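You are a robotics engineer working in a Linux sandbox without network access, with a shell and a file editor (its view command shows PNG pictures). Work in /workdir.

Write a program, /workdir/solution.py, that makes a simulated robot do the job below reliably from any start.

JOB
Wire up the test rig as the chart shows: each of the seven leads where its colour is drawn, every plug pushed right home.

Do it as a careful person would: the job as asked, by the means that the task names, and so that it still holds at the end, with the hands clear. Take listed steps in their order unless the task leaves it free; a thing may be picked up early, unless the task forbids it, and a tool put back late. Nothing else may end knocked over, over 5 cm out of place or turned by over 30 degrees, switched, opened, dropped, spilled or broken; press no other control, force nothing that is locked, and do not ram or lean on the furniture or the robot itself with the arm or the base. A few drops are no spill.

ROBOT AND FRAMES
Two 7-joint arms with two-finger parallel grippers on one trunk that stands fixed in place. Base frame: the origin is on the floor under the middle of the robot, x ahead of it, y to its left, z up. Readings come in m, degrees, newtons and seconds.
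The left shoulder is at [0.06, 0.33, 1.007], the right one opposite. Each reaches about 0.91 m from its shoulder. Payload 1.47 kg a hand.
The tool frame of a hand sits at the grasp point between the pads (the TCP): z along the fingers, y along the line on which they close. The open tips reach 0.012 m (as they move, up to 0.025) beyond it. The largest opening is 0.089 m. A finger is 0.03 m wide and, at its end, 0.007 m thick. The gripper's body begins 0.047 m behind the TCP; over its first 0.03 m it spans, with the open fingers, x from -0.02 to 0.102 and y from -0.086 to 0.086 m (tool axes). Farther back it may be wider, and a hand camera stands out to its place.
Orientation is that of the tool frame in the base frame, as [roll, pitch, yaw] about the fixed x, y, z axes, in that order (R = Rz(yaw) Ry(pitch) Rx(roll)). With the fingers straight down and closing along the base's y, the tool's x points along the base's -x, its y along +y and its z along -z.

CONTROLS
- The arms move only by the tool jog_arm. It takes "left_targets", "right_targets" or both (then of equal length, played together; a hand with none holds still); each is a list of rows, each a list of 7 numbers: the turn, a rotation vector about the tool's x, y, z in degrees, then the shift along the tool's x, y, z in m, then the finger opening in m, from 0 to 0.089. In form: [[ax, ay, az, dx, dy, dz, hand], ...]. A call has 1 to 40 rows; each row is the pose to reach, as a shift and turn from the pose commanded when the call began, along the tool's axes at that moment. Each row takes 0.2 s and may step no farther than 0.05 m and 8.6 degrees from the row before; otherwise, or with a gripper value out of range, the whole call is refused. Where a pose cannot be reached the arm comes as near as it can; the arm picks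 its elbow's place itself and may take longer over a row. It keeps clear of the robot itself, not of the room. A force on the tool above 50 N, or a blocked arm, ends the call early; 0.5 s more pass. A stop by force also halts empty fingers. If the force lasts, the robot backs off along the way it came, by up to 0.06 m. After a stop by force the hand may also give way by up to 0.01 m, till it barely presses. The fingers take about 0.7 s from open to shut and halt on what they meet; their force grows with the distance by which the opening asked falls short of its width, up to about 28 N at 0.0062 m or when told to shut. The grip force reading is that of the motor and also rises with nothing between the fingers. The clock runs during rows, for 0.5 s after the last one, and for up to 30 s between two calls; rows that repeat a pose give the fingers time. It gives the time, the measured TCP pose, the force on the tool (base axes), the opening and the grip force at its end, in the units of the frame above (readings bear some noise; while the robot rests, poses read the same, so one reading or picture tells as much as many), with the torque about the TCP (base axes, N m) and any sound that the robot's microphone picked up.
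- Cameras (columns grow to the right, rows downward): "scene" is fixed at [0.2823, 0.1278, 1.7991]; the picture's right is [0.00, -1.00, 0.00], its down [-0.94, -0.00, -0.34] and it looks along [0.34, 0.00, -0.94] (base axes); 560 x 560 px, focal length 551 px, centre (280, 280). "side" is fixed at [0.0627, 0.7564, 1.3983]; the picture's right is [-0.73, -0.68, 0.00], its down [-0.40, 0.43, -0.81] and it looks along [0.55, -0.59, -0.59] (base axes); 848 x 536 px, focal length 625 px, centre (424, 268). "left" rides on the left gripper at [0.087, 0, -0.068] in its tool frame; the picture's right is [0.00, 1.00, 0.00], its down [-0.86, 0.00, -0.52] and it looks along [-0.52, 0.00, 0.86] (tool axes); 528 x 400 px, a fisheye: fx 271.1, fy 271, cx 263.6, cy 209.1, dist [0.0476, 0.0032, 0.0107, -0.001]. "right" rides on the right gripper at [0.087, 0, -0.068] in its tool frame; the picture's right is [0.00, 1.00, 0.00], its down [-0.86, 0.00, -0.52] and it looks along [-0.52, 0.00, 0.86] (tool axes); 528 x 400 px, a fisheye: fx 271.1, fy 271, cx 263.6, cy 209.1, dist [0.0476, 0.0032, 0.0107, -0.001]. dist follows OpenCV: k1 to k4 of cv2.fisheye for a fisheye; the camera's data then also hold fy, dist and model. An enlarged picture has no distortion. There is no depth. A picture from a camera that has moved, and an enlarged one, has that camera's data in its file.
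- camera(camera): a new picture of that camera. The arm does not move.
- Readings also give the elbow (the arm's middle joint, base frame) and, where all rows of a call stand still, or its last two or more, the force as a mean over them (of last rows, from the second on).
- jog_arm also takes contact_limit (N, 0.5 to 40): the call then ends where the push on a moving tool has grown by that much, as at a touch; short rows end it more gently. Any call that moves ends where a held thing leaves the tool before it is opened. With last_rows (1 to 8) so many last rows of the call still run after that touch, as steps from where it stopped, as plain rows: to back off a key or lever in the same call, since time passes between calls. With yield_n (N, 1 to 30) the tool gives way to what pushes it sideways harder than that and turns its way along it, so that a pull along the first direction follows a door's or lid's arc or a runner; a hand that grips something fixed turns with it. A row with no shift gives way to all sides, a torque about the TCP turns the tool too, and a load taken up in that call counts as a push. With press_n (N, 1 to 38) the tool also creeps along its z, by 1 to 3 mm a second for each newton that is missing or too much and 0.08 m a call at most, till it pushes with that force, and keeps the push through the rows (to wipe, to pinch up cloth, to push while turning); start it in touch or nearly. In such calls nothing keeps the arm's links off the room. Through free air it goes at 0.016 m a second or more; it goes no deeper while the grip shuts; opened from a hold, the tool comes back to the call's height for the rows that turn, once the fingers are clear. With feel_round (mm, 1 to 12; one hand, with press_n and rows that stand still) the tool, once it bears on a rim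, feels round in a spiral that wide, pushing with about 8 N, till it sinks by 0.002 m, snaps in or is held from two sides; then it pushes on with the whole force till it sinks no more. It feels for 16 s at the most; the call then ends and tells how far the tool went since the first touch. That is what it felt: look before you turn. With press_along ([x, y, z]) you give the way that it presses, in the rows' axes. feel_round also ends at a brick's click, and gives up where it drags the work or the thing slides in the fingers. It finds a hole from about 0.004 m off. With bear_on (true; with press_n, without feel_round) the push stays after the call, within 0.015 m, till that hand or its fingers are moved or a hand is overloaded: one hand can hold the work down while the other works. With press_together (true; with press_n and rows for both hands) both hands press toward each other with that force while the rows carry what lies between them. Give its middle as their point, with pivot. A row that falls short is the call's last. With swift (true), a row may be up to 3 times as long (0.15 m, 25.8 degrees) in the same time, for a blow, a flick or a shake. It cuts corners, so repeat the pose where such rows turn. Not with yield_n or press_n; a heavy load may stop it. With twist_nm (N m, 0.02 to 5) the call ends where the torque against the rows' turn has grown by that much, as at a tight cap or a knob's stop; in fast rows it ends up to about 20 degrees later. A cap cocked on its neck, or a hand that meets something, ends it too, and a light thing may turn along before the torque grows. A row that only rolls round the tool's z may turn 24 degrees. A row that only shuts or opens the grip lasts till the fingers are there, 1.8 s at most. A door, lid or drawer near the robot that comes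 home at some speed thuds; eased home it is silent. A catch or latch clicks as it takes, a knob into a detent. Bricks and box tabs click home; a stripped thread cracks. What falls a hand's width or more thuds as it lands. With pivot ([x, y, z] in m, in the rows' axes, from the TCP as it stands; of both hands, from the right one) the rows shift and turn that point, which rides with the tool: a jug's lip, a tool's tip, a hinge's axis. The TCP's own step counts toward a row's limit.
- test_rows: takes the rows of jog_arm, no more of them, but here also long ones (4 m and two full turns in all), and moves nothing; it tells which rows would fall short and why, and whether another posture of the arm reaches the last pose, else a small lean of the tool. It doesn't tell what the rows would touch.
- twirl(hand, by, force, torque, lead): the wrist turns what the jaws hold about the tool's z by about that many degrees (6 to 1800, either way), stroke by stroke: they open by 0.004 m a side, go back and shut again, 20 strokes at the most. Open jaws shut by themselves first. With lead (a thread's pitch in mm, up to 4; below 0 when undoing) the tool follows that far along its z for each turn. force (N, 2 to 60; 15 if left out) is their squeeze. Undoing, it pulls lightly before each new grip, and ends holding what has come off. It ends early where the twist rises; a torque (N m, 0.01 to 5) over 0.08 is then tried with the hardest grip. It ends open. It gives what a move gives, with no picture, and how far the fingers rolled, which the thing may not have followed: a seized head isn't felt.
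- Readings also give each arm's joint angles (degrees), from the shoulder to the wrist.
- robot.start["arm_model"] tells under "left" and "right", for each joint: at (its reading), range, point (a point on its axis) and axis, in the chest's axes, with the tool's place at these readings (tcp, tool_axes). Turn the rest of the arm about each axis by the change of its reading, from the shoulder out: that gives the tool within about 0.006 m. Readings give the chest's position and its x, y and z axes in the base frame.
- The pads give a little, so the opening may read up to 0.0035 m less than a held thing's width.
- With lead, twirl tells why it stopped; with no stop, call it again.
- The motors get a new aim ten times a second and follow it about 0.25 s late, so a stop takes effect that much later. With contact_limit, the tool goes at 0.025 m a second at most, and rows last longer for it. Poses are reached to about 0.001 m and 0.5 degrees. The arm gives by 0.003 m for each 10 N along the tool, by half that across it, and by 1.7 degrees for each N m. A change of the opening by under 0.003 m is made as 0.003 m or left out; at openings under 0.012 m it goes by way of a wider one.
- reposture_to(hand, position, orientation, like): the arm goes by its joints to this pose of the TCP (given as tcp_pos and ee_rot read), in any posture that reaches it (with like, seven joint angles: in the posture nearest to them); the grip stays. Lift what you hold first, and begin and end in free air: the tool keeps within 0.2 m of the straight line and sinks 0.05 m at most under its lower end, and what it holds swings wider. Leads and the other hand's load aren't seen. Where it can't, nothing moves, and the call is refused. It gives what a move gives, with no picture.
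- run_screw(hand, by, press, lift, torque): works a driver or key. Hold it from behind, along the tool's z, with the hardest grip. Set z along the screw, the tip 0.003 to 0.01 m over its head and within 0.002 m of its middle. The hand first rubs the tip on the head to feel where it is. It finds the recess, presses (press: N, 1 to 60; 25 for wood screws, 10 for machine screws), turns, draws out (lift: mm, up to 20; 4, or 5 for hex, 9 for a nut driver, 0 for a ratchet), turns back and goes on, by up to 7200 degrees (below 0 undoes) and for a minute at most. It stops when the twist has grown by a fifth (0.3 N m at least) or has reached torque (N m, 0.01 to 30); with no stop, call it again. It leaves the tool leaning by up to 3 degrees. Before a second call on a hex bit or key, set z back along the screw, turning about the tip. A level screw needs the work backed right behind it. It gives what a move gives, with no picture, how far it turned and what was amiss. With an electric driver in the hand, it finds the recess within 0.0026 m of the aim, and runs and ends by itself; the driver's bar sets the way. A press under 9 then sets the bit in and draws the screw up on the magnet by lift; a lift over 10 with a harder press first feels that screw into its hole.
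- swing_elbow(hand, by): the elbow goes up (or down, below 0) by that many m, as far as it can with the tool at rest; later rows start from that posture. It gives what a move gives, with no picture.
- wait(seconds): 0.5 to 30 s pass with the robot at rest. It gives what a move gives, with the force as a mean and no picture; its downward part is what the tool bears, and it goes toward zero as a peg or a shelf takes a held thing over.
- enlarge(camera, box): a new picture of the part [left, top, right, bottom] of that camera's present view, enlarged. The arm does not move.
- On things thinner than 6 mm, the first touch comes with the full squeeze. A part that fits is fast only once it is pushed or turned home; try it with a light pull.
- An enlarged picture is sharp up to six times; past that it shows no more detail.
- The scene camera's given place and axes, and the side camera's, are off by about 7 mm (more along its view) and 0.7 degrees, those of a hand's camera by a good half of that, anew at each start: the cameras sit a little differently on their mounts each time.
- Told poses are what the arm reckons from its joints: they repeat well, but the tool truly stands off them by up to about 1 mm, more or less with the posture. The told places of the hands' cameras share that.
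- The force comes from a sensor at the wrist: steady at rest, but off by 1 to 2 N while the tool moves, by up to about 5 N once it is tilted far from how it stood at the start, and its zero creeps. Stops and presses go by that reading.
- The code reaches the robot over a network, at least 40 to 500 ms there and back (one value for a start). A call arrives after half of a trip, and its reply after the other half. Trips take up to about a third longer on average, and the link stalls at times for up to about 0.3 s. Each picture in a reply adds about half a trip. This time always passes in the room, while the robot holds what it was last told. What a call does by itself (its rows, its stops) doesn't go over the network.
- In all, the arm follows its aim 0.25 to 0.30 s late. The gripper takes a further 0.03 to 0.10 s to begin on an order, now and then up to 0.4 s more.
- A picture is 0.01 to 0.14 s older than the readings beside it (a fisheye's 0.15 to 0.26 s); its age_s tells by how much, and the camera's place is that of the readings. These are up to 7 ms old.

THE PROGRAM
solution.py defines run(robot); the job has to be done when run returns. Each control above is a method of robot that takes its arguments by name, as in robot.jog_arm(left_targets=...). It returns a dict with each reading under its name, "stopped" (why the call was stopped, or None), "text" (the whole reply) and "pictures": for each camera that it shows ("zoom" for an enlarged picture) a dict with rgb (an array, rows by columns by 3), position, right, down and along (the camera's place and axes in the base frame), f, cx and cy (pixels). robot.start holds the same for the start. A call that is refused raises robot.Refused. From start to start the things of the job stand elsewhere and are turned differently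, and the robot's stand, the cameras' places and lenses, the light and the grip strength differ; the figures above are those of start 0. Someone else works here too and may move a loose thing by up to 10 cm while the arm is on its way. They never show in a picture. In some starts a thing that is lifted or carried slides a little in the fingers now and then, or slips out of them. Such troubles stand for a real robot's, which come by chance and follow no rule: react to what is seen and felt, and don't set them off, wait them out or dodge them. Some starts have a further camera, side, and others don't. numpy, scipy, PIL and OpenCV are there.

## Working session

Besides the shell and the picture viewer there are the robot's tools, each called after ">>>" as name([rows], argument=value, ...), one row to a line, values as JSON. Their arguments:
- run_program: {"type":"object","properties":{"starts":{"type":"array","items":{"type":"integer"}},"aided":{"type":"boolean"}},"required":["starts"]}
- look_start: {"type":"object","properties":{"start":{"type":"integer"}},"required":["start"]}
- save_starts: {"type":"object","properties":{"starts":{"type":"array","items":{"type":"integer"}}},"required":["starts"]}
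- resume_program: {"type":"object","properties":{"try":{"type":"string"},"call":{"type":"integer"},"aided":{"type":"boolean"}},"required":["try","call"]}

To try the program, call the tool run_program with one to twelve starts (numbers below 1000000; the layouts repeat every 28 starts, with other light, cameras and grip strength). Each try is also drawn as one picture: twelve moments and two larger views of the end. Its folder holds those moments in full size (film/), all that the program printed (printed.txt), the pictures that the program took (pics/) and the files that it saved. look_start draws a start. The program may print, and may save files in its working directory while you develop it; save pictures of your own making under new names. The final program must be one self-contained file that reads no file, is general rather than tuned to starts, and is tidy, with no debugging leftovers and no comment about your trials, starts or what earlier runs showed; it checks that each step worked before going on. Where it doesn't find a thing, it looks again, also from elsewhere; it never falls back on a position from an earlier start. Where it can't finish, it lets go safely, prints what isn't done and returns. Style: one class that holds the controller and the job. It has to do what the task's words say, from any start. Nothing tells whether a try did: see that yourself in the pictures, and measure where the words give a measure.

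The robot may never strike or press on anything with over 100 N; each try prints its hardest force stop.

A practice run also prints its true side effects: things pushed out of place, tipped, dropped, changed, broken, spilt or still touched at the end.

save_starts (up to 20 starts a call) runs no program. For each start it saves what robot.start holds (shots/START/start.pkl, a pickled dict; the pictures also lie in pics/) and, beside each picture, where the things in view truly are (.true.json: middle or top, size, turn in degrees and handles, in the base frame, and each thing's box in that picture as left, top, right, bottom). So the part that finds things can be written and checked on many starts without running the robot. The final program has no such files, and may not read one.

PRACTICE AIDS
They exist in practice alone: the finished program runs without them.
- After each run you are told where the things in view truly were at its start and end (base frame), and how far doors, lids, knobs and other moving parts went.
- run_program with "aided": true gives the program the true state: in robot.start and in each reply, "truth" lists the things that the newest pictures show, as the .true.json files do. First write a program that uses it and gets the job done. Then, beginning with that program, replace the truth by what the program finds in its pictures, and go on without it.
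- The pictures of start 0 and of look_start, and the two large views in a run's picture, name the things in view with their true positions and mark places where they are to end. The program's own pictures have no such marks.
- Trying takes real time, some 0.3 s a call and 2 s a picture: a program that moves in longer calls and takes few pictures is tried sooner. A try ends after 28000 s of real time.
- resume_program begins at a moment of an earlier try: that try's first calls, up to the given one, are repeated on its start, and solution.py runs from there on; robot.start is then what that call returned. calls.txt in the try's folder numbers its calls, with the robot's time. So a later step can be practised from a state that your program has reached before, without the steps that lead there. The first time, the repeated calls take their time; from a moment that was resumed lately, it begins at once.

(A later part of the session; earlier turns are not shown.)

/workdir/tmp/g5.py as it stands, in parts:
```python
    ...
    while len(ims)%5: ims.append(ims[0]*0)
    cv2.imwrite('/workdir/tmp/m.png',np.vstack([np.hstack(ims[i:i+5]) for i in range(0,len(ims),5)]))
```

>>> run_program(starts=[84,85,86,87,88,89,90,91,92,93,94,95])

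```text
start 84: the program ran to its end; ended at 1339 s after 732 calls; force stops 0; side effects: none; picture: runs/050_start84/film.png
truly, at the start (base frame, m): black lead middle [0.658, 0.297, 0.753]; black plug middle [0.53, 0.311, 0.756], turned -89.0 degrees; black plug middle [0.53, 0.277, 0.756], turned -89.0 degrees; red lead middle [0.706, 0.357, 0.753]; red plug middle [0.59, 0.383, 0.756], turned -72.0 degrees; red plug middle [0.601, 0.351, 0.756], turned -72.0 degrees; yellow lead middle [0.595, 0.415, 0.753]; yellow plug middle [0.468, 0.393, 0.756], turned -73.0 degrees; yellow plug middle [0.478, 0.36, 0.756], turned -72.0 degrees; grey lead middle [0.625, 0.577, 0.753]; grey plug middle [0.505, 0.53, 0.756], turned -51.0 degrees; grey plug middle [0.527, 0.503, 0.756], turned -51.0 degrees; white lead middle [0.702, -0.169, 0.754]; white plug middle [0.592, -0.111, 0.754], turned -106.0 degrees; white plug middle [0.582, -0.138, 0.754], turned -111.0 degrees; blue lead middle [0.716, -0.178, 0.754]
truly, at the end (base frame, m): black lead middle [0.675, 0.238, 0.832]; black plug middle [0.567, 0.225, 0.795], turned 179.0 degrees; black plug middle [0.667, 0.193, 0.829], turned -90.0 degrees; red lead middle [0.693, 0.141, 0.839]; red plug middle [0.667, 0.107, 0.803], turned 165.0 degrees; red plug middle [0.667, 0.228, 0.829], turned -105.0 degrees; yellow lead middle [0.667, 0.16, 0.852]; yellow plug middle [0.667, 0.069, 0.803], turned -179.0 degrees; yellow plug middle [0.567, 0.182, 0.795], turned -90.0 degrees; grey lead middle [0.628, 0.159, 0.859]; grey plug middle [0.543, 0.06, 0.794], turned 90.0 degrees; grey plug middle [0.667, 0.158, 0.83], turned -105.0 degrees; white lead middle [0.624, 0.063, 0.826]; white plug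 middle [0.543, 0.024, 0.794], turned -90.0 degrees; white plug middle [0.567, 0.138, 0.795], turned -92.0 degrees; blue lead middle [0.655, -0.04, 0.861]
grey to hub 12V: something lies under the fingers
grey to hub 12V: something lies under the fingers
All leads are plugged in.

start 85: the program ran to its end; ended at 1059 s after 550 calls; force stops 0; side effects: none; picture: runs/050_start85/film.png
truly, at the start (base frame, m): black lead middle [0.606, 0.377, 0.753]; black plug middle [0.479, 0.355, 0.756], turned -73.0 degrees; black plug middle [0.489, 0.323, 0.756], turned -73.0 degrees; red lead middle [0.677, 0.469, 0.754]; red plug middle [0.548, 0.459, 0.756], turned -79.0 degrees; red plug middle [0.555, 0.425, 0.756], turned -78.0 degrees; yellow lead middle [0.572, 0.465, 0.753]; yellow plug middle [0.442, 0.46, 0.756], turned -80.0 degrees; yellow plug middle [0.448, 0.427, 0.756], turned -80.0 degrees; grey lead middle [0.695, 0.614, 0.753]; grey plug middle [0.57, 0.6, 0.756], turned -76.0 degrees; grey plug middle [0.578, 0.567, 0.756], turned -76.0 degrees; white lead middle [0.594, -0.075, 0.752]; white plug middle [0.47, -0.055, 0.754], turned -91.0 degrees; white plug middle [0.469, -0.089, 0.754], turned -91.0 degrees; blue lead middle [0.616, -0.157, 0.752]
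truly, at the end (base frame, m): black lead middle [0.62, 0.293, 0.834]; black plug middle [0.517, 0.275, 0.795], turned -179.0 degrees; black plug middle [0.617, 0.243, 0.829], turned -90.0 degrees; red lead middle [0.683, 0.222, 0.847]; red plug middle [0.617, 0.157, 0.803], turned -179.0 degrees; red plug middle [0.617, 0.278, 0.829], turned -89.0 degrees; yellow lead middle [0.619, 0.206, 0.843]; yellow plug middle [0.617, 0.119, 0.803], turned -179.0 degrees; yellow plug middle [0.517, 0.232, 0.795], turned -91.0 degrees; grey lead middle [0.583, 0.121, 0.897]; grey plug middle [0.493, 0.11, 0.794], turned -180.0 degrees; grey plug middle [0.617, 0.208, 0.83], turned -91.0 degrees; white lead middle [0.574, 0.117, 0.837]; white plug middle [0.493, 0.074, 0.794], turned -90.0 degrees; white plug middle [0.516, 0.188, 0.796], turned -91.0 degrees; blue lead middle [0.593, 0.027, 0.897]
green to purple phone: the plug sits badly in the fingers
All leads are plugged in.

start 86: the program ran to its end; ended at 1669 s after 984 calls; force stops 0; side effects: none; picture: runs/050_start86/film.png
truly, at the start (base frame, m): black lead middle [0.762, 0.334, 0.754]; black plug middle [0.634, 0.315, 0.756], turned -74.0 degrees; black plug middle [0.644, 0.282, 0.756], turned -74.0 degrees; red lead middle [0.664, 0.348, 0.757]; red plug middle [0.538, 0.371, 0.756], turned -95.0 degrees; red plug middle [0.535, 0.337, 0.756], turned -95.0 degrees; yellow lead middle [0.741, 0.401, 0.753]; yellow plug middle [0.621, 0.45, 0.756], turned -104.0 degrees; yellow plug middle [0.613, 0.417, 0.756], turned -104.0 degrees; grey lead middle [0.745, 0.547, 0.753]; grey plug middle [0.62, 0.531, 0.756], turned -75.0 degrees; grey plug middle [0.629, 0.498, 0.756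], turned -75.0 degrees; white lead middle [0.731, -0.154, 0.752]; white plug middle [0.622, -0.091, 0.754], turned -112.0 degrees; white plug middle [0.609, -0.123, 0.754], turned -112.0 degrees; blue lead middle [0.641, -0.09, 0.759]
truly, at the end (base frame, m): black lead middle [0.718, 0.178, 0.863]; black plug middle [0.717, 0.193, 0.829], turned -90.0 degrees; black plug middle [0.617, 0.225, 0.795], turned 179.0 degrees; red lead middle [0.777, 0.171, 0.847]; red plug middle [0.717, 0.107, 0.803], turned -179.0 degrees; red plug middle [0.717, 0.228, 0.829], turned -91.0 degrees; yellow lead middle [0.711, 0.156, 0.858]; yellow plug middle [0.717, 0.069, 0.803], turned -85.0 degrees; yellow plug middle [0.617, 0.182, 0.795], turned -90.0 degrees; grey lead middle [0.652, 0.157, 0.87]; grey plug middle [0.593, 0.06, 0.794], turned -179.0 degrees; grey plug middle [0.717, 0.158, 0.83], turned -104.0 degrees; white lead middle [0.663, 0.048, 0.826]; white plug middle [0.594, 0.024, 0.794], turned -90.0 degrees; white plug middle [0.617, 0.138, 0.795], turned -92.0 degrees; blue lead middle [0.689, -0.02, 0.865]
white to jig DATA: the fingers shut on nothing
green to purple phone: the plug sits badly in the fingers
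grey to hub 12V: the plug did not go in
All leads are plugged in.

start 87: the program ran to its end; ended at 1119 s after 650 calls; force stops 0; side effects: none; picture: runs/050_start87/film.png
truly, at the start (base frame, m): black lead middle [0.647, 0.22, 0.753]; black plug middle [0.518, 0.205, 0.756], turned -76.0 degrees; black plug middle [0.527, 0.172, 0.756], turned -76.0 degrees; red lead middle [0.627, 0.261, 0.753]; red plug middle [0.518, 0.29, 0.756], turned -122.0 degrees; red plug middle [0.5, 0.261, 0.756], turned -122.0 degrees; yellow lead middle [0.546, 0.354, 0.753]; yellow plug middle [0.419, 0.377, 0.756], turned -93.0 degrees; yellow plug middle [0.418, 0.343, 0.756], turned -93.0 degrees; grey lead middle [0.635, 0.481, 0.753]; grey plug middle [0.51, 0.455, 0.756], turned -64.0 degrees; grey plug middle [0.525, 0.425, 0.756], turned -64.0 degrees; white lead middle [0.592, -0.204, 0.752]; white plug middle [0.466, -0.22, 0.754], turned -62.0 degrees; white plug middle [0.482, -0.25, 0.754], turned -62.0 degrees; blue lead middle [0.455, -0.228, 0.757]
truly, at the end (base frame, m): black lead middle [0.57, 0.084, 0.861]; black plug middle [0.567, 0.093, 0.829], turned -87.0 degrees; black plug middle [0.467, 0.125, 0.795], turned 180.0 degrees; red lead middle [0.63, 0.061, 0.85]; red plug middle [0.567, 0.007, 0.803], turned -91.0 degrees; red plug middle [0.567, 0.128, 0.829], turned -91.0 degrees; yellow lead middle [0.561, 0.059, 0.855]; yellow plug middle [0.567, -0.031, 0.804], turned -86.0 degrees; yellow plug middle [0.467, 0.082, 0.795], turned -91.0 degrees; grey lead middle [0.544, -0.035, 0.878]; grey plug middle [0.443, -0.04, 0.794], turned -180.0 degrees; grey plug middle [0.567, 0.058, 0.83], turned -105.0 degrees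; white lead middle [0.525, -0.032, 0.837]; white plug middle [0.443, -0.076, 0.794], turned -90.0 degrees; white plug middle [0.467, 0.038, 0.797], turned -89.0 degrees; blue lead middle [0.55, -0.161, 0.862]
white to hub 1: something lies under the fingers
white to hub 1: something lies under the fingers
All leads are plugged in.

start 88: the program ran to its end; ended at 950 s after 517 calls; force stops 0; side effects: none; picture: runs/050_start88/film.png
truly, at the start (base frame, m): black lead middle [0.599, 0.292, 0.753]; black plug middle [0.477, 0.328, 0.756], turned -103.0 degrees; black plug middle [0.469, 0.294, 0.756], turned -103.0 degrees; red lead middle [0.502, 0.312, 0.755]; red plug middle [0.374, 0.312, 0.756], turned -84.0 degrees; red plug middle [0.378, 0.278, 0.756], turned -84.0 degrees; yellow lead middle [0.605, 0.389, 0.753]; yellow plug middle [0.493, 0.455, 0.756], turned -113.0 degrees; yellow plug middle [0.48, 0.424, 0.756], turned -113.0 degrees; grey lead middle [0.61, 0.474, 0.753]; grey plug middle [0.502, 0.539, 0.756], turned -113.0 degrees; grey plug middle [0.488, 0.508, 0.756], turned -113.0 degrees; white lead middle [0.475, -0.077, 0.759]; white plug middle [0.343, -0.087, 0.754], turned -76.0 degrees; white plug middle [0.367, -0.104, 0.754], turned -76.0 degrees; blue lead middle [0.558, -0.213, 0.752]
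truly, at the end (base frame, m): black lead middle [0.564, 0.255, 0.84]; black plug middle [0.467, 0.225, 0.795], turned 180.0 degrees; black plug middle [0.567, 0.193, 0.829], turned -90.0 degrees; red lead middle [0.631, 0.175, 0.86]; red plug middle [0.567, 0.107, 0.803], turned -180.0 degrees; red plug middle [0.567, 0.228, 0.829], turned -90.0 degrees; yellow lead middle [0.566, 0.164, 0.85]; yellow plug middle [0.567, 0.069, 0.803], turned -90.0 degrees; yellow plug middle [0.467, 0.182, 0.795], turned -90.0 degrees; grey lead middle [0.499, 0.164, 0.87]; grey plug middle [0.442, 0.06, 0.794], turned -180.0 degrees; grey plug middle [0.567, 0.158, 0.83], turned -90.0 degrees; white lead middle [0.516, 0.058, 0.83]; white plug middle [0.443, 0.024, 0.794], turned -90.0 degrees; white plug middle [0.467, 0.138, 0.796], turned -90.0 degrees; blue lead middle [0.557, -0.05, 0.867]
All leads are plugged in.

start 89: the program ran to its end; ended at 1074 s after 681 calls; force stops 0; side effects: none; picture: runs/050_start89/film.png
truly, at the start (base frame, m): black lead middle [0.708, 0.189, 0.753]; black plug middle [0.58, 0.203, 0.756], turned -89.0 degrees; black plug middle [0.58, 0.169, 0.756], turned -89.0 degrees; red lead middle [0.625, 0.293, 0.753]; red plug middle [0.497, 0.3, 0.756], turned -84.0 degrees; red plug middle [0.501, 0.266, 0.756], turned -84.0 degrees; yellow lead middle [0.707, 0.308, 0.753]; yellow plug middle [0.581, 0.338, 0.756], turned -95.0 degrees; yellow plug middle [0.578, 0.304, 0.756], turned -95.0 degrees; grey lead middle [0.71, 0.433, 0.753]; grey plug middle [0.584, 0.429, 0.756], turned -80.0 degrees; grey plug middle [0.59, 0.395, 0.756], turned -80.0 degrees; white lead middle [0.713, -0.193, 0.756];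 white plug middle [0.587, -0.196, 0.754], turned -60.0 degrees; white plug middle [0.603, -0.226, 0.754], turned -60.0 degrees; blue lead middle [0.664, -0.255, 0.752]
truly, at the end (base frame, m): black lead middle [0.665, 0.082, 0.86]; black plug middle [0.667, 0.093, 0.829], turned -87.0 degrees; black plug middle [0.567, 0.125, 0.795], turned -180.0 degrees; red lead middle [0.73, 0.075, 0.854]; red plug middle [0.667, 0.007, 0.803], turned -179.0 degrees; red plug middle [0.667, 0.128, 0.829], turned -90.0 degrees; yellow lead middle [0.654, 0.061, 0.855]; yellow plug middle [0.667, -0.031, 0.803], turned -85.0 degrees; yellow plug middle [0.567, 0.082, 0.795], turned -90.0 degrees; grey lead middle [0.641, -0.034, 0.881]; grey plug middle [0.543, -0.04, 0.794], turned -180.0 degrees; grey plug middle [0.667, 0.058, 0.83], turned -105.0 degrees; white lead middle [0.618, -0.029, 0.853]; white plug middle [0.543, -0.075, 0.794], turned -90.0 degrees; white plug middle [0.567, 0.038, 0.795], turned -90.0 degrees; blue lead middle [0.66, -0.145, 0.863]
All leads are plugged in.

start 90: the program ran to its end; ended at 1627 s after 972 calls; force stops 1, the hardest at 50 N; side effects: none; picture: runs/050_start90/film.png
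truly, at the start (base frame, m): black lead middle [0.73, 0.333, 0.755]; black plug middle [0.656, 0.355, 0.756], turned -125.0 degrees; black plug middle [0.636, 0.327, 0.756], turned -123.0 degrees; red lead middle [0.647, 0.371, 0.756]; red plug middle [0.536, 0.376, 0.756], turned -113.0 degrees; red plug middle [0.523, 0.345, 0.756], turned -113.0 degrees; yellow lead middle [0.632, 0.368, 0.753]; yellow plug middle [0.535, 0.454, 0.756], turned -124.0 degrees; yellow plug middle [0.516, 0.426, 0.756], turned -124.0 degrees; grey lead middle [0.67, 0.542, 0.753]; grey plug middle [0.556, 0.595, 0.756], turned -107.0 degrees; grey plug middle [0.546, 0.563, 0.756], turned -107.0 degrees; white lead middle [0.757, -0.078, 0.752]; white plug middle [0.636, -0.045, 0.754], turned -98.0 degrees; white plug middle [0.631, -0.078, 0.754], turned -98.0 degrees; blue lead middle [0.664, -0.156, 0.752]
truly, at the end (base frame, m): black lead middle [0.698, 0.221, 0.853]; black plug middle [0.717, 0.243, 0.829], turned -99.0 degrees; black plug middle [0.617, 0.275, 0.795], turned 92.0 degrees; red lead middle [0.78, 0.219, 0.844]; red plug middle [0.717, 0.157, 0.803], turned -92.0 degrees; red plug middle [0.717, 0.278, 0.829], turned -90.0 degrees; yellow lead middle [0.722, 0.206, 0.854]; yellow plug middle [0.717, 0.119, 0.803], turned -179.0 degrees; yellow plug middle [0.617, 0.232, 0.796], turned 91.0 degrees; grey lead middle [0.691, 0.205, 0.854]; grey plug middle [0.593, 0.11, 0.794], turned -180.0 degrees; grey plug middle [0.717, 0.208, 0.83], turned -90.0 degrees; white lead middle [0.674, 0.117, 0.837]; white plug middle [0.593, 0.074, 0.794], turned -90.0 degrees; white plug middle [0.617, 0.188, 0.795], turned -90.0 degrees; blue lead middle [0.712,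 0.011, 0.867]
white to hub 1: something lies under the fingers
green to purple phone: the plug sits badly in the fingers
grey to hub 12V: the left hand did not arrive (stopped in row 11 (left hand): the force on the tool passed its limit at 50 N (the readings are from after the stop); the commanded pose is now the measured one)
grey to hub 12V: the left hand did not arrive (out of reach)
grey to hub 12V: something lies under the fingers
grey to hub 12V: the left hand did not arrive (out of reach)
grey to hub 12V: the left hand did not arrive (out of reach)
grey to hub 12V: something lies under the fingers
grey to hub 12V: something lies under the fingers
grey to hub 12V: the left hand did not arrive (out of reach)
grey to hub 12V: the left hand did not arrive (out of reach)
All leads are plugged in.

start 91: the program ran to its end; ended at 1052 s after 614 calls; force stops 0; side effects: none; picture: runs/050_start91/film.png
truly, at the start (base frame, m): black lead middle [0.623, 0.154, 0.753]; black plug middle [0.492, 0.151, 0.756], turned -73.0 degrees; black plug middle [0.502, 0.118, 0.756], turned -73.0 degrees; red lead middle [0.704, 0.198, 0.753]; red plug middle [0.576, 0.215, 0.756], turned -90.0 degrees; red plug middle [0.576, 0.181, 0.756], turned -90.0 degrees; yellow lead middle [0.591, 0.299, 0.753]; yellow plug middle [0.467, 0.265, 0.756], turned -66.0 degrees; yellow plug middle [0.478, 0.233, 0.756], turned -67.0 degrees; grey lead middle [0.637, 0.307, 0.755]; grey plug middle [0.542, 0.391, 0.756], turned -119.0 degrees; grey plug middle [0.523, 0.362, 0.756], turned -126.0 degrees; white lead middle [0.667, -0.244, 0.752]; white plug middle [0.539, -0.246, 0.754], turned -65.0 degrees; white plug middle [0.553, -0.277, 0.754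], turned -65.0 degrees; blue lead middle [0.585, -0.315, 0.752]
truly, at the end (base frame, m): black lead middle [0.66, 0.092, 0.828]; black plug middle [0.667, 0.043, 0.829], turned -89.0 degrees; black plug middle [0.567, 0.075, 0.795], turned -179.0 degrees; red lead middle [0.731, 0.023, 0.843]; red plug middle [0.667, -0.043, 0.803], turned -179.0 degrees; red plug middle [0.667, 0.078, 0.829], turned -90.0 degrees; yellow lead middle [0.658, 0.022, 0.857]; yellow plug middle [0.667, -0.081, 0.803], turned -178.0 degrees; yellow plug middle [0.567, 0.032, 0.795], turned -90.0 degrees; grey lead middle [0.642, 0.005, 0.867]; grey plug middle [0.667, 0.008, 0.83], turned -90.0 degrees; grey plug middle [0.543, -0.09, 0.795], turned -179.0 degrees; white lead middle [0.624, -0.081, 0.836]; white plug middle [0.543, -0.126, 0.794], turned -90.0 degrees; white plug middle [0.566, -0.012, 0.796], turned -89.0 degrees; blue lead middle [0.648, -0.216, 0.871]
grey to supply 12V: something lies under the fingers
All leads are plugged in.

start 92: the program ran to its end; ended at 1210 s after 641 calls; force stops 0; side effects: none; picture: runs/050_start92/film.png
truly, at the start (base frame, m): black lead middle [0.517, 0.369, 0.754]; black plug middle [0.406, 0.314, 0.756], turned -48.0 degrees; black plug middle [0.423, 0.273, 0.756], turned -49.0 degrees; red lead middle [0.498, 0.32, 0.753]; red plug middle [0.399, 0.408, 0.756], turned -124.0 degrees; red plug middle [0.378, 0.363, 0.756], turned -117.0 degrees; yellow lead middle [0.565, 0.497, 0.754]; yellow plug middle [0.448, 0.452, 0.756], turned -61.0 degrees; yellow plug middle [0.457, 0.421, 0.756], turned -65.0 degrees; grey lead middle [0.563, 0.488, 0.755]; grey plug middle [0.445, 0.534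, 0.756], turned -99.0 degrees; grey plug middle [0.438, 0.501, 0.756], turned -100.0 degrees; white lead middle [0.608, -0.108, 0.752]; white plug middle [0.482, -0.115, 0.754], turned -78.0 degrees; white plug middle [0.489, -0.149, 0.754], turned -78.0 degrees; blue lead middle [0.503, -0.191, 0.752]
truly, at the end (base frame, m): black lead middle [0.569, 0.185, 0.865]; black plug middle [0.567, 0.193, 0.829], turned -89.0 degrees; black plug middle [0.467, 0.225, 0.795], turned -179.0 degrees; red lead middle [0.634, 0.169, 0.858]; red plug middle [0.567, 0.107, 0.803], turned -179.0 degrees; red plug middle [0.567, 0.228, 0.829], turned -90.0 degrees; yellow lead middle [0.561, 0.157, 0.86]; yellow plug middle [0.567, 0.069, 0.803], turned -90.0 degrees; yellow plug middle [0.467, 0.182, 0.795], turned -90.0 degrees; grey lead middle [0.534, 0.068, 0.884]; grey plug middle [0.567, 0.158, 0.83], turned -90.0 degrees; grey plug middle [0.443, 0.06, 0.794], turned 0.0 degrees; white lead middle [0.524, 0.067, 0.842]; white plug middle [0.443, 0.024, 0.794], turned -90.0 degrees; white plug middle [0.467, 0.138, 0.795], turned -90.0 degrees; blue lead middle [0.559, -0.046, 0.862]
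All leads are plugged in.

start 93: the program ran to its end; ended at 896 s after 546 calls; force stops 0; side effects: none; picture: runs/050_start93/film.png
truly, at the start (base frame, m): black lead middle [0.7, 0.3, 0.753]; black plug middle [0.575, 0.268, 0.756], turned -68.0 degrees; black plug middle [0.588, 0.236, 0.756], turned -68.0 degrees; red lead middle [0.632, 0.283, 0.756]; red plug middle [0.525, 0.349, 0.756], turned -124.0 degrees; red plug middle [0.506, 0.321, 0.756], turned -124.0 degrees; yellow lead middle [0.556, 0.374, 0.753]; yellow plug middle [0.434, 0.396, 0.756], turned -104.0 degrees; yellow plug middle [0.426, 0.363, 0.756], turned -104.0 degrees; grey lead middle [0.632, 0.465, 0.753]; grey plug middle [0.507, 0.486, 0.756], turned -92.0 degrees; grey plug middle [0.506, 0.452, 0.756], turned -92.0 degrees; white lead middle [0.686, -0.192, 0.752]; white plug middle [0.562, -0.177, 0.754], turned -89.0 degrees; white plug middle [0.562, -0.211, 0.754], turned -89.0 degrees; blue lead middle [0.558, -0.231, 0.752]
truly, at the end (base frame, m): black lead middle [0.624, 0.198, 0.852]; black plug middle [0.517, 0.175, 0.795], turned -180.0 degrees; black plug middle [0.617, 0.143, 0.829], turned -89.0 degrees; red lead middle [0.683, 0.118, 0.873]; red plug middle [0.617, 0.057, 0.803], turned -180.0 degrees; red plug middle [0.617, 0.178, 0.829], turned -90.0 degrees; yellow lead middle [0.611, 0.118, 0.871]; yellow plug middle [0.617, 0.019, 0.803], turned -90.0 degrees; yellow plug middle [0.517, 0.132, 0.795], turned -90.0 degrees; grey lead middle [0.55, 0.115, 0.87]; grey plug middle [0.493, 0.01, 0.794], turned 180.0 degrees; grey plug middle [0.617, 0.108, 0.83], turned -90.0 degrees; white lead middle [0.572, 0.017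, 0.844]; white plug middle [0.493, -0.026, 0.794], turned -90.0 degrees; white plug middle [0.516, 0.088, 0.796], turned -90.0 degrees; blue lead middle [0.598, -0.12, 0.872]
All leads are plugged in.

start 94: the program ran to its end; ended at 855 s after 545 calls; force stops 0; side effects: none; picture: runs/050_start94/film.png
truly, at the start (base frame, m): black lead middle [0.745, 0.277, 0.753]; black plug middle [0.629, 0.22, 0.756], turned -57.0 degrees; black plug middle [0.648, 0.192, 0.756], turned -56.0 degrees; red lead middle [0.684, 0.237, 0.757]; red plug middle [0.577, 0.307, 0.756], turned -115.0 degrees; red plug middle [0.563, 0.277, 0.756], turned -115.0 degrees; yellow lead middle [0.638, 0.325, 0.753]; yellow plug middle [0.521, 0.379, 0.756], turned -107.0 degrees; yellow plug middle [0.51, 0.347, 0.756], turned -107.0 degrees; grey lead middle [0.712, 0.464, 0.753]; grey plug middle [0.586, 0.451, 0.756], turned -76.0 degrees; grey plug middle [0.594, 0.418, 0.756], turned -76.0 degrees; white lead middle [0.618, -0.236, 0.752]; white plug middle [0.499, -0.207, 0.754], turned -104.0 degrees; white plug middle [0.491, -0.24, 0.754], turned -104.0 degrees; blue lead middle [0.717, -0.277, 0.752]
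truly, at the end (base frame, m): black lead middle [0.67, 0.149, 0.843]; black plug middle [0.567, 0.125, 0.795], turned -179.0 degrees; black plug middle [0.667, 0.093, 0.829], turned -90.0 degrees; red lead middle [0.73, 0.073, 0.86]; red plug middle [0.667, 0.007, 0.803], turned -180.0 degrees; red plug middle [0.667, 0.128, 0.829], turned -90.0 degrees; yellow lead middle [0.669, 0.059, 0.854]; yellow plug middle [0.667, -0.031, 0.803], turned -179.0 degrees; yellow plug middle [0.567, 0.082, 0.795], turned -90.0 degrees; grey lead middle [0.606, 0.061, 0.867]; grey plug middle [0.543, -0.04, 0.794], turned 90.0 degrees; grey plug middle [0.667, 0.058, 0.83], turned -90.0 degrees; white lead middle [0.611, -0.043, 0.864]; white plug middle [0.543, -0.076, 0.793], turned -90.0 degrees; white plug middle [0.567, 0.038, 0.796], turned -90.0 degrees; blue lead middle [0.661, -0.144, 0.864]
green to hub 2: the right hand did not arrive (stopped in row 9 (right hand): the held thing left the tool; the commanded pose is now the measured one)
All leads are plugged in.

start 95: the program ran to its end; ended at 1160 s after 644 calls; force stops 0; side effects: none; picture: runs/050_start95/film.png
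truly, at the start (base frame, m): black lead middle [0.72, 0.354, 0.753]; black plug middle [0.591, 0.352, 0.756], turned -82.0 degrees; black plug middle [0.596, 0.319, 0.756], turned -82.0 degrees; red lead middle [0.625, 0.41, 0.753]; red plug middle [0.499, 0.437, 0.756], turned -95.0 degrees; red plug middle [0.496, 0.404, 0.756], turned -95.0 degrees; yellow lead middle [0.644, 0.485, 0.753]; yellow plug middle [0.516, 0.505, 0.756], turned -91.0 degrees; yellow plug middle [0.516, 0.471, 0.756], turned -91.0 degrees; grey lead middle [0.724, 0.618, 0.753]; grey plug middle [0.603, 0.578, 0.756], turned -59.0 degrees; grey plug middle [0.62, 0.549, 0.756], turned -59.0 degrees; white lead middle [0.692, -0.041, 0.752]; white plug middle [0.565, -0.043, 0.754], turned -59.0 degrees; white plug middle [0.583, -0.071, 0.754], turned -59.0 degrees; blue lead middle [0.554, -0.083, 0.752]
truly, at the end (base frame, m): black lead middle [0.653, 0.308, 0.841]; black plug middle [0.667, 0.243, 0.829], turned -90.0 degrees; black plug middle [0.567, 0.275, 0.795], turned -180.0 degrees; red lead middle [0.732, 0.223, 0.844]; red plug middle [0.667, 0.157, 0.803], turned -180.0 degrees; red plug middle [0.667, 0.278, 0.829], turned -90.0 degrees; yellow lead middle [0.668, 0.206, 0.84]; yellow plug middle [0.667, 0.119, 0.803], turned -179.0 degrees; yellow plug middle [0.567, 0.232, 0.795], turned -88.0 degrees; grey lead middle [0.642, 0.117, 0.884]; grey plug middle [0.543, 0.11, 0.794], turned -179.0 degrees; grey plug middle [0.668, 0.208, 0.831], turned -89.0 degrees; white lead middle [0.625, 0.117, 0.835]; white plug middle [0.543, 0.074, 0.794], turned -89.0 degrees; white plug middle [0.566, 0.188, 0.795], turned -90.0 degrees; blue lead middle [0.644, -0.034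, 0.879]
All leads are plugged in.
```

```bash
cd /workdir && ls runs/050_start87 runs/050_start87/film && python - <<'EOF'
import cv2,numpy as np,glob
ims=[]
for s in range(84,96):
    f=sorted(glob.glob(f'runs/050_start{s}/film/*.png'))[-1]
    im=cv2.imread(f); h,w=im.shape[:2]
    im=cv2.resize(im[int(h*.3):int(h*.85),int(w*.32):int(w*.72)],(465,400),interpolation=cv2.INTER_CUBIC)
    cv2.putText(im,str(s),(3,20),0,0.7,(0,0,255),2); ims.append(im)
cv2.imwrite('tmp/m.png',np.vstack([np.hstack(ims[i:i+4]) for i in range(0,12,4)]))
EOF
```

```text
runs/050_start87:
calls.txt
film
film.png
pics
printed.txt
solution.py

runs/050_start87/film:
00_0s.png
01_39s.png
02_76s.png
03_125s.png
04_184s.png
05_265s.png
06_367s.png
07_508s.png
08_665s.png
09_825s.png
10_971s.png
11_1119s.png
```

View /workdir/runs/050_start87/film.png

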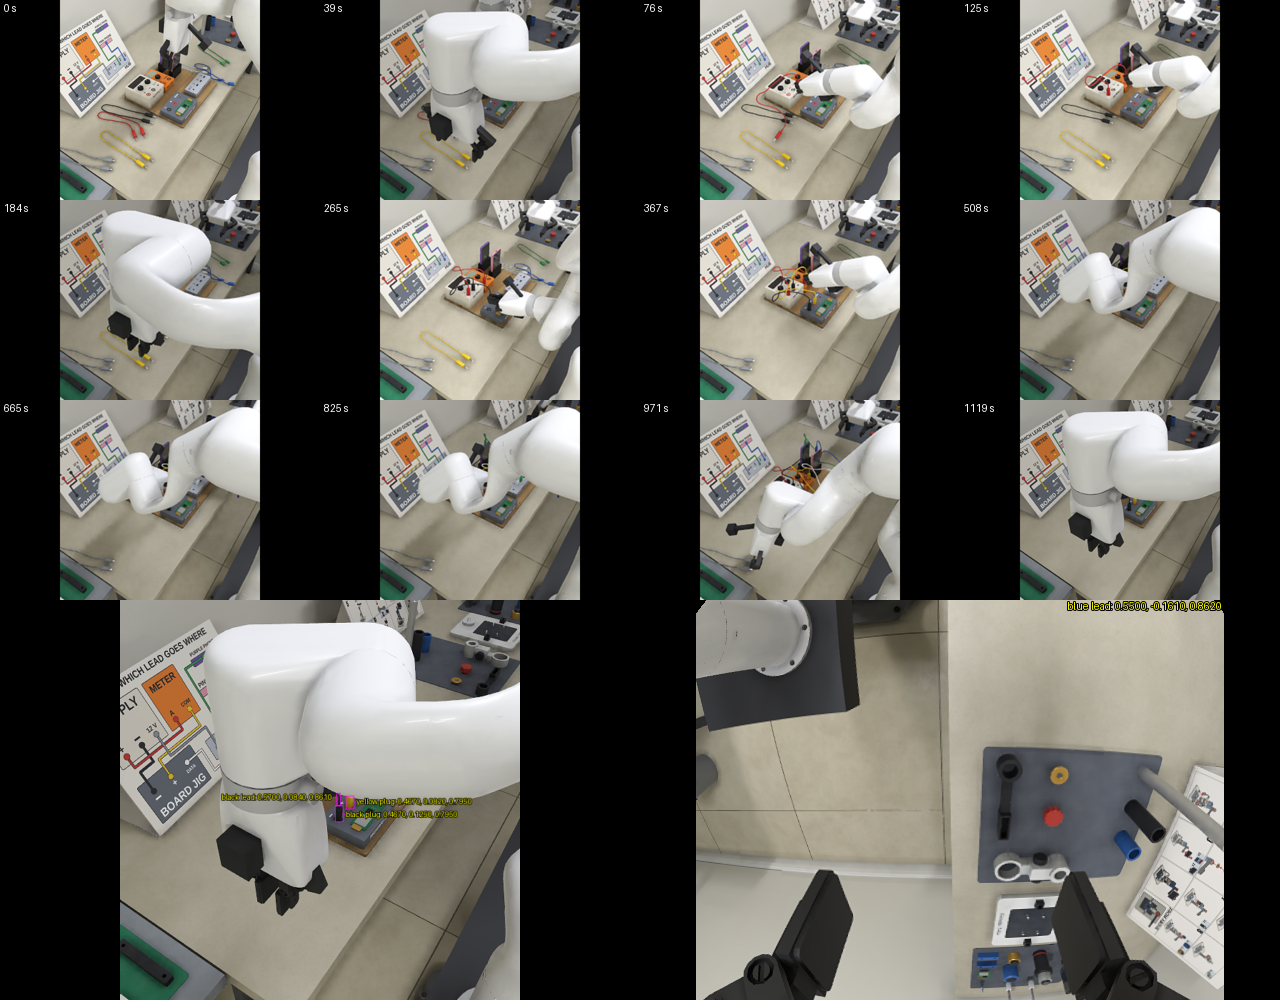

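```bash
cd /workdir && cmp dev/main.py solution.py && wc -l solution.py && ls runs | tail -15
```

```text
1400 solution.py
049_start3
049_start5
049_start9
050_start84
050_start85
050_start86
050_start87
050_start88
050_start89
050_start90
050_start91
050_start92
050_start93
050_start94
050_start95
```

View /workdir/tmp/m.png

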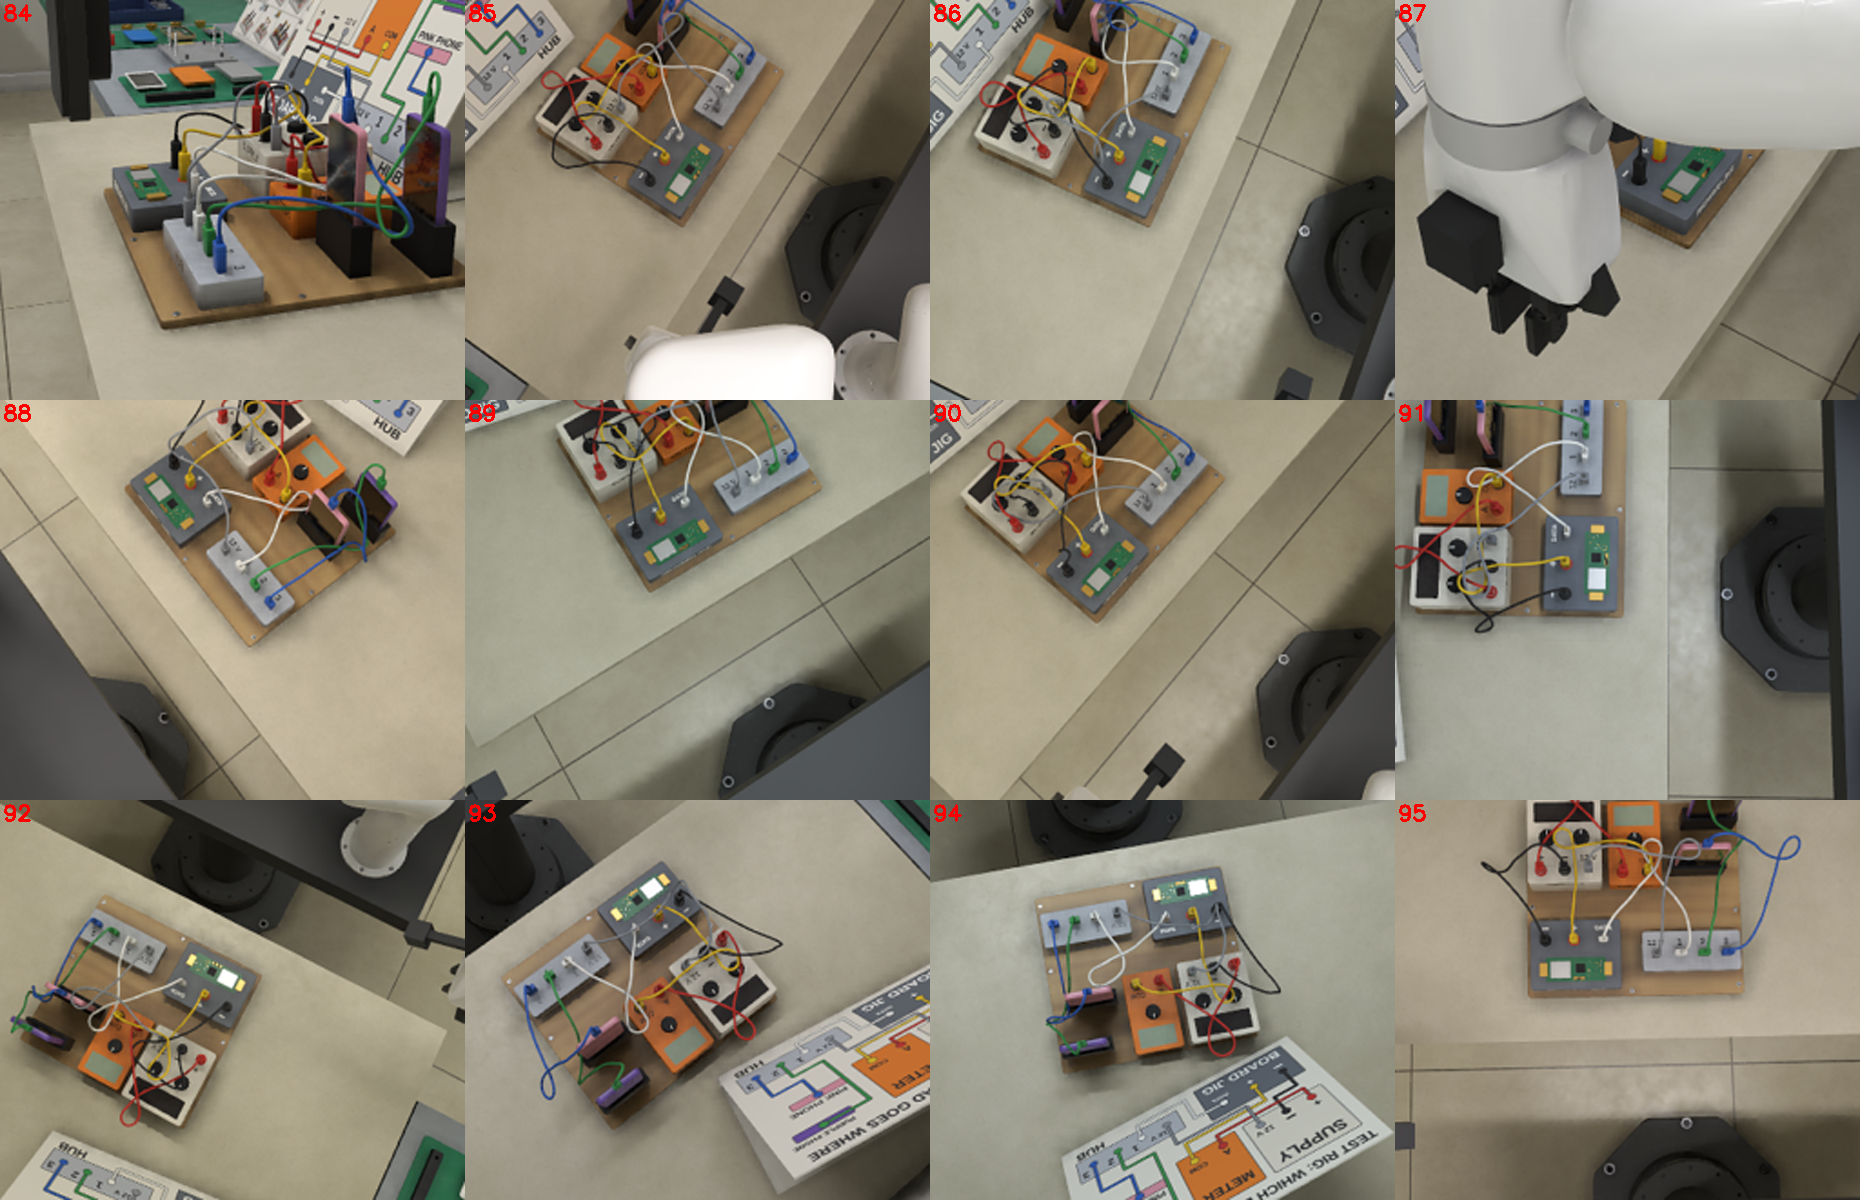

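```bash
cd /workdir && ls runs/050_start87 runs/050_start87/film; ls runs/050_start87/pics | grep png | tail -40; cat runs/050_start87/printed.txt
```

```text
runs/050_start87:
calls.txt
film
film.png
pics
printed.txt
solution.py

runs/050_start87/film:
00_0s.png
01_39s.png
02_76s.png
03_125s.png
04_184s.png
05_265s.png
06_367s.png
07_508s.png
08_665s.png
09_825s.png
10_971s.png
11_1119s.png
350_right.png
353_zoom.png
365_right.png
368_zoom.png
376_zoom.png
394_right.png
398_zoom.png
412_right.png
415_zoom.png
423_zoom.png
443_right.png
446_zoom.png
453_zoom.png
472_right.png
475_zoom.png
490_right.png
493_zoom.png
500_zoom.png
518_right.png
521_zoom.png
525_right.png
528_zoom.png
531_zoom.png
534_right.png
537_zoom.png
540_right.png
547_right.png
550_zoom.png
557_zoom.png
563_zoom.png
578_right.png
581_zoom.png
589_zoom.png
612_left.png
615_zoom.png
623_zoom.png
648_zoom.png
676_left.png
679_zoom.png
688_zoom.png
white to hub 1: something lies under the fingers
white to hub 1: something lies under the fingers
All leads are plugged in.
```

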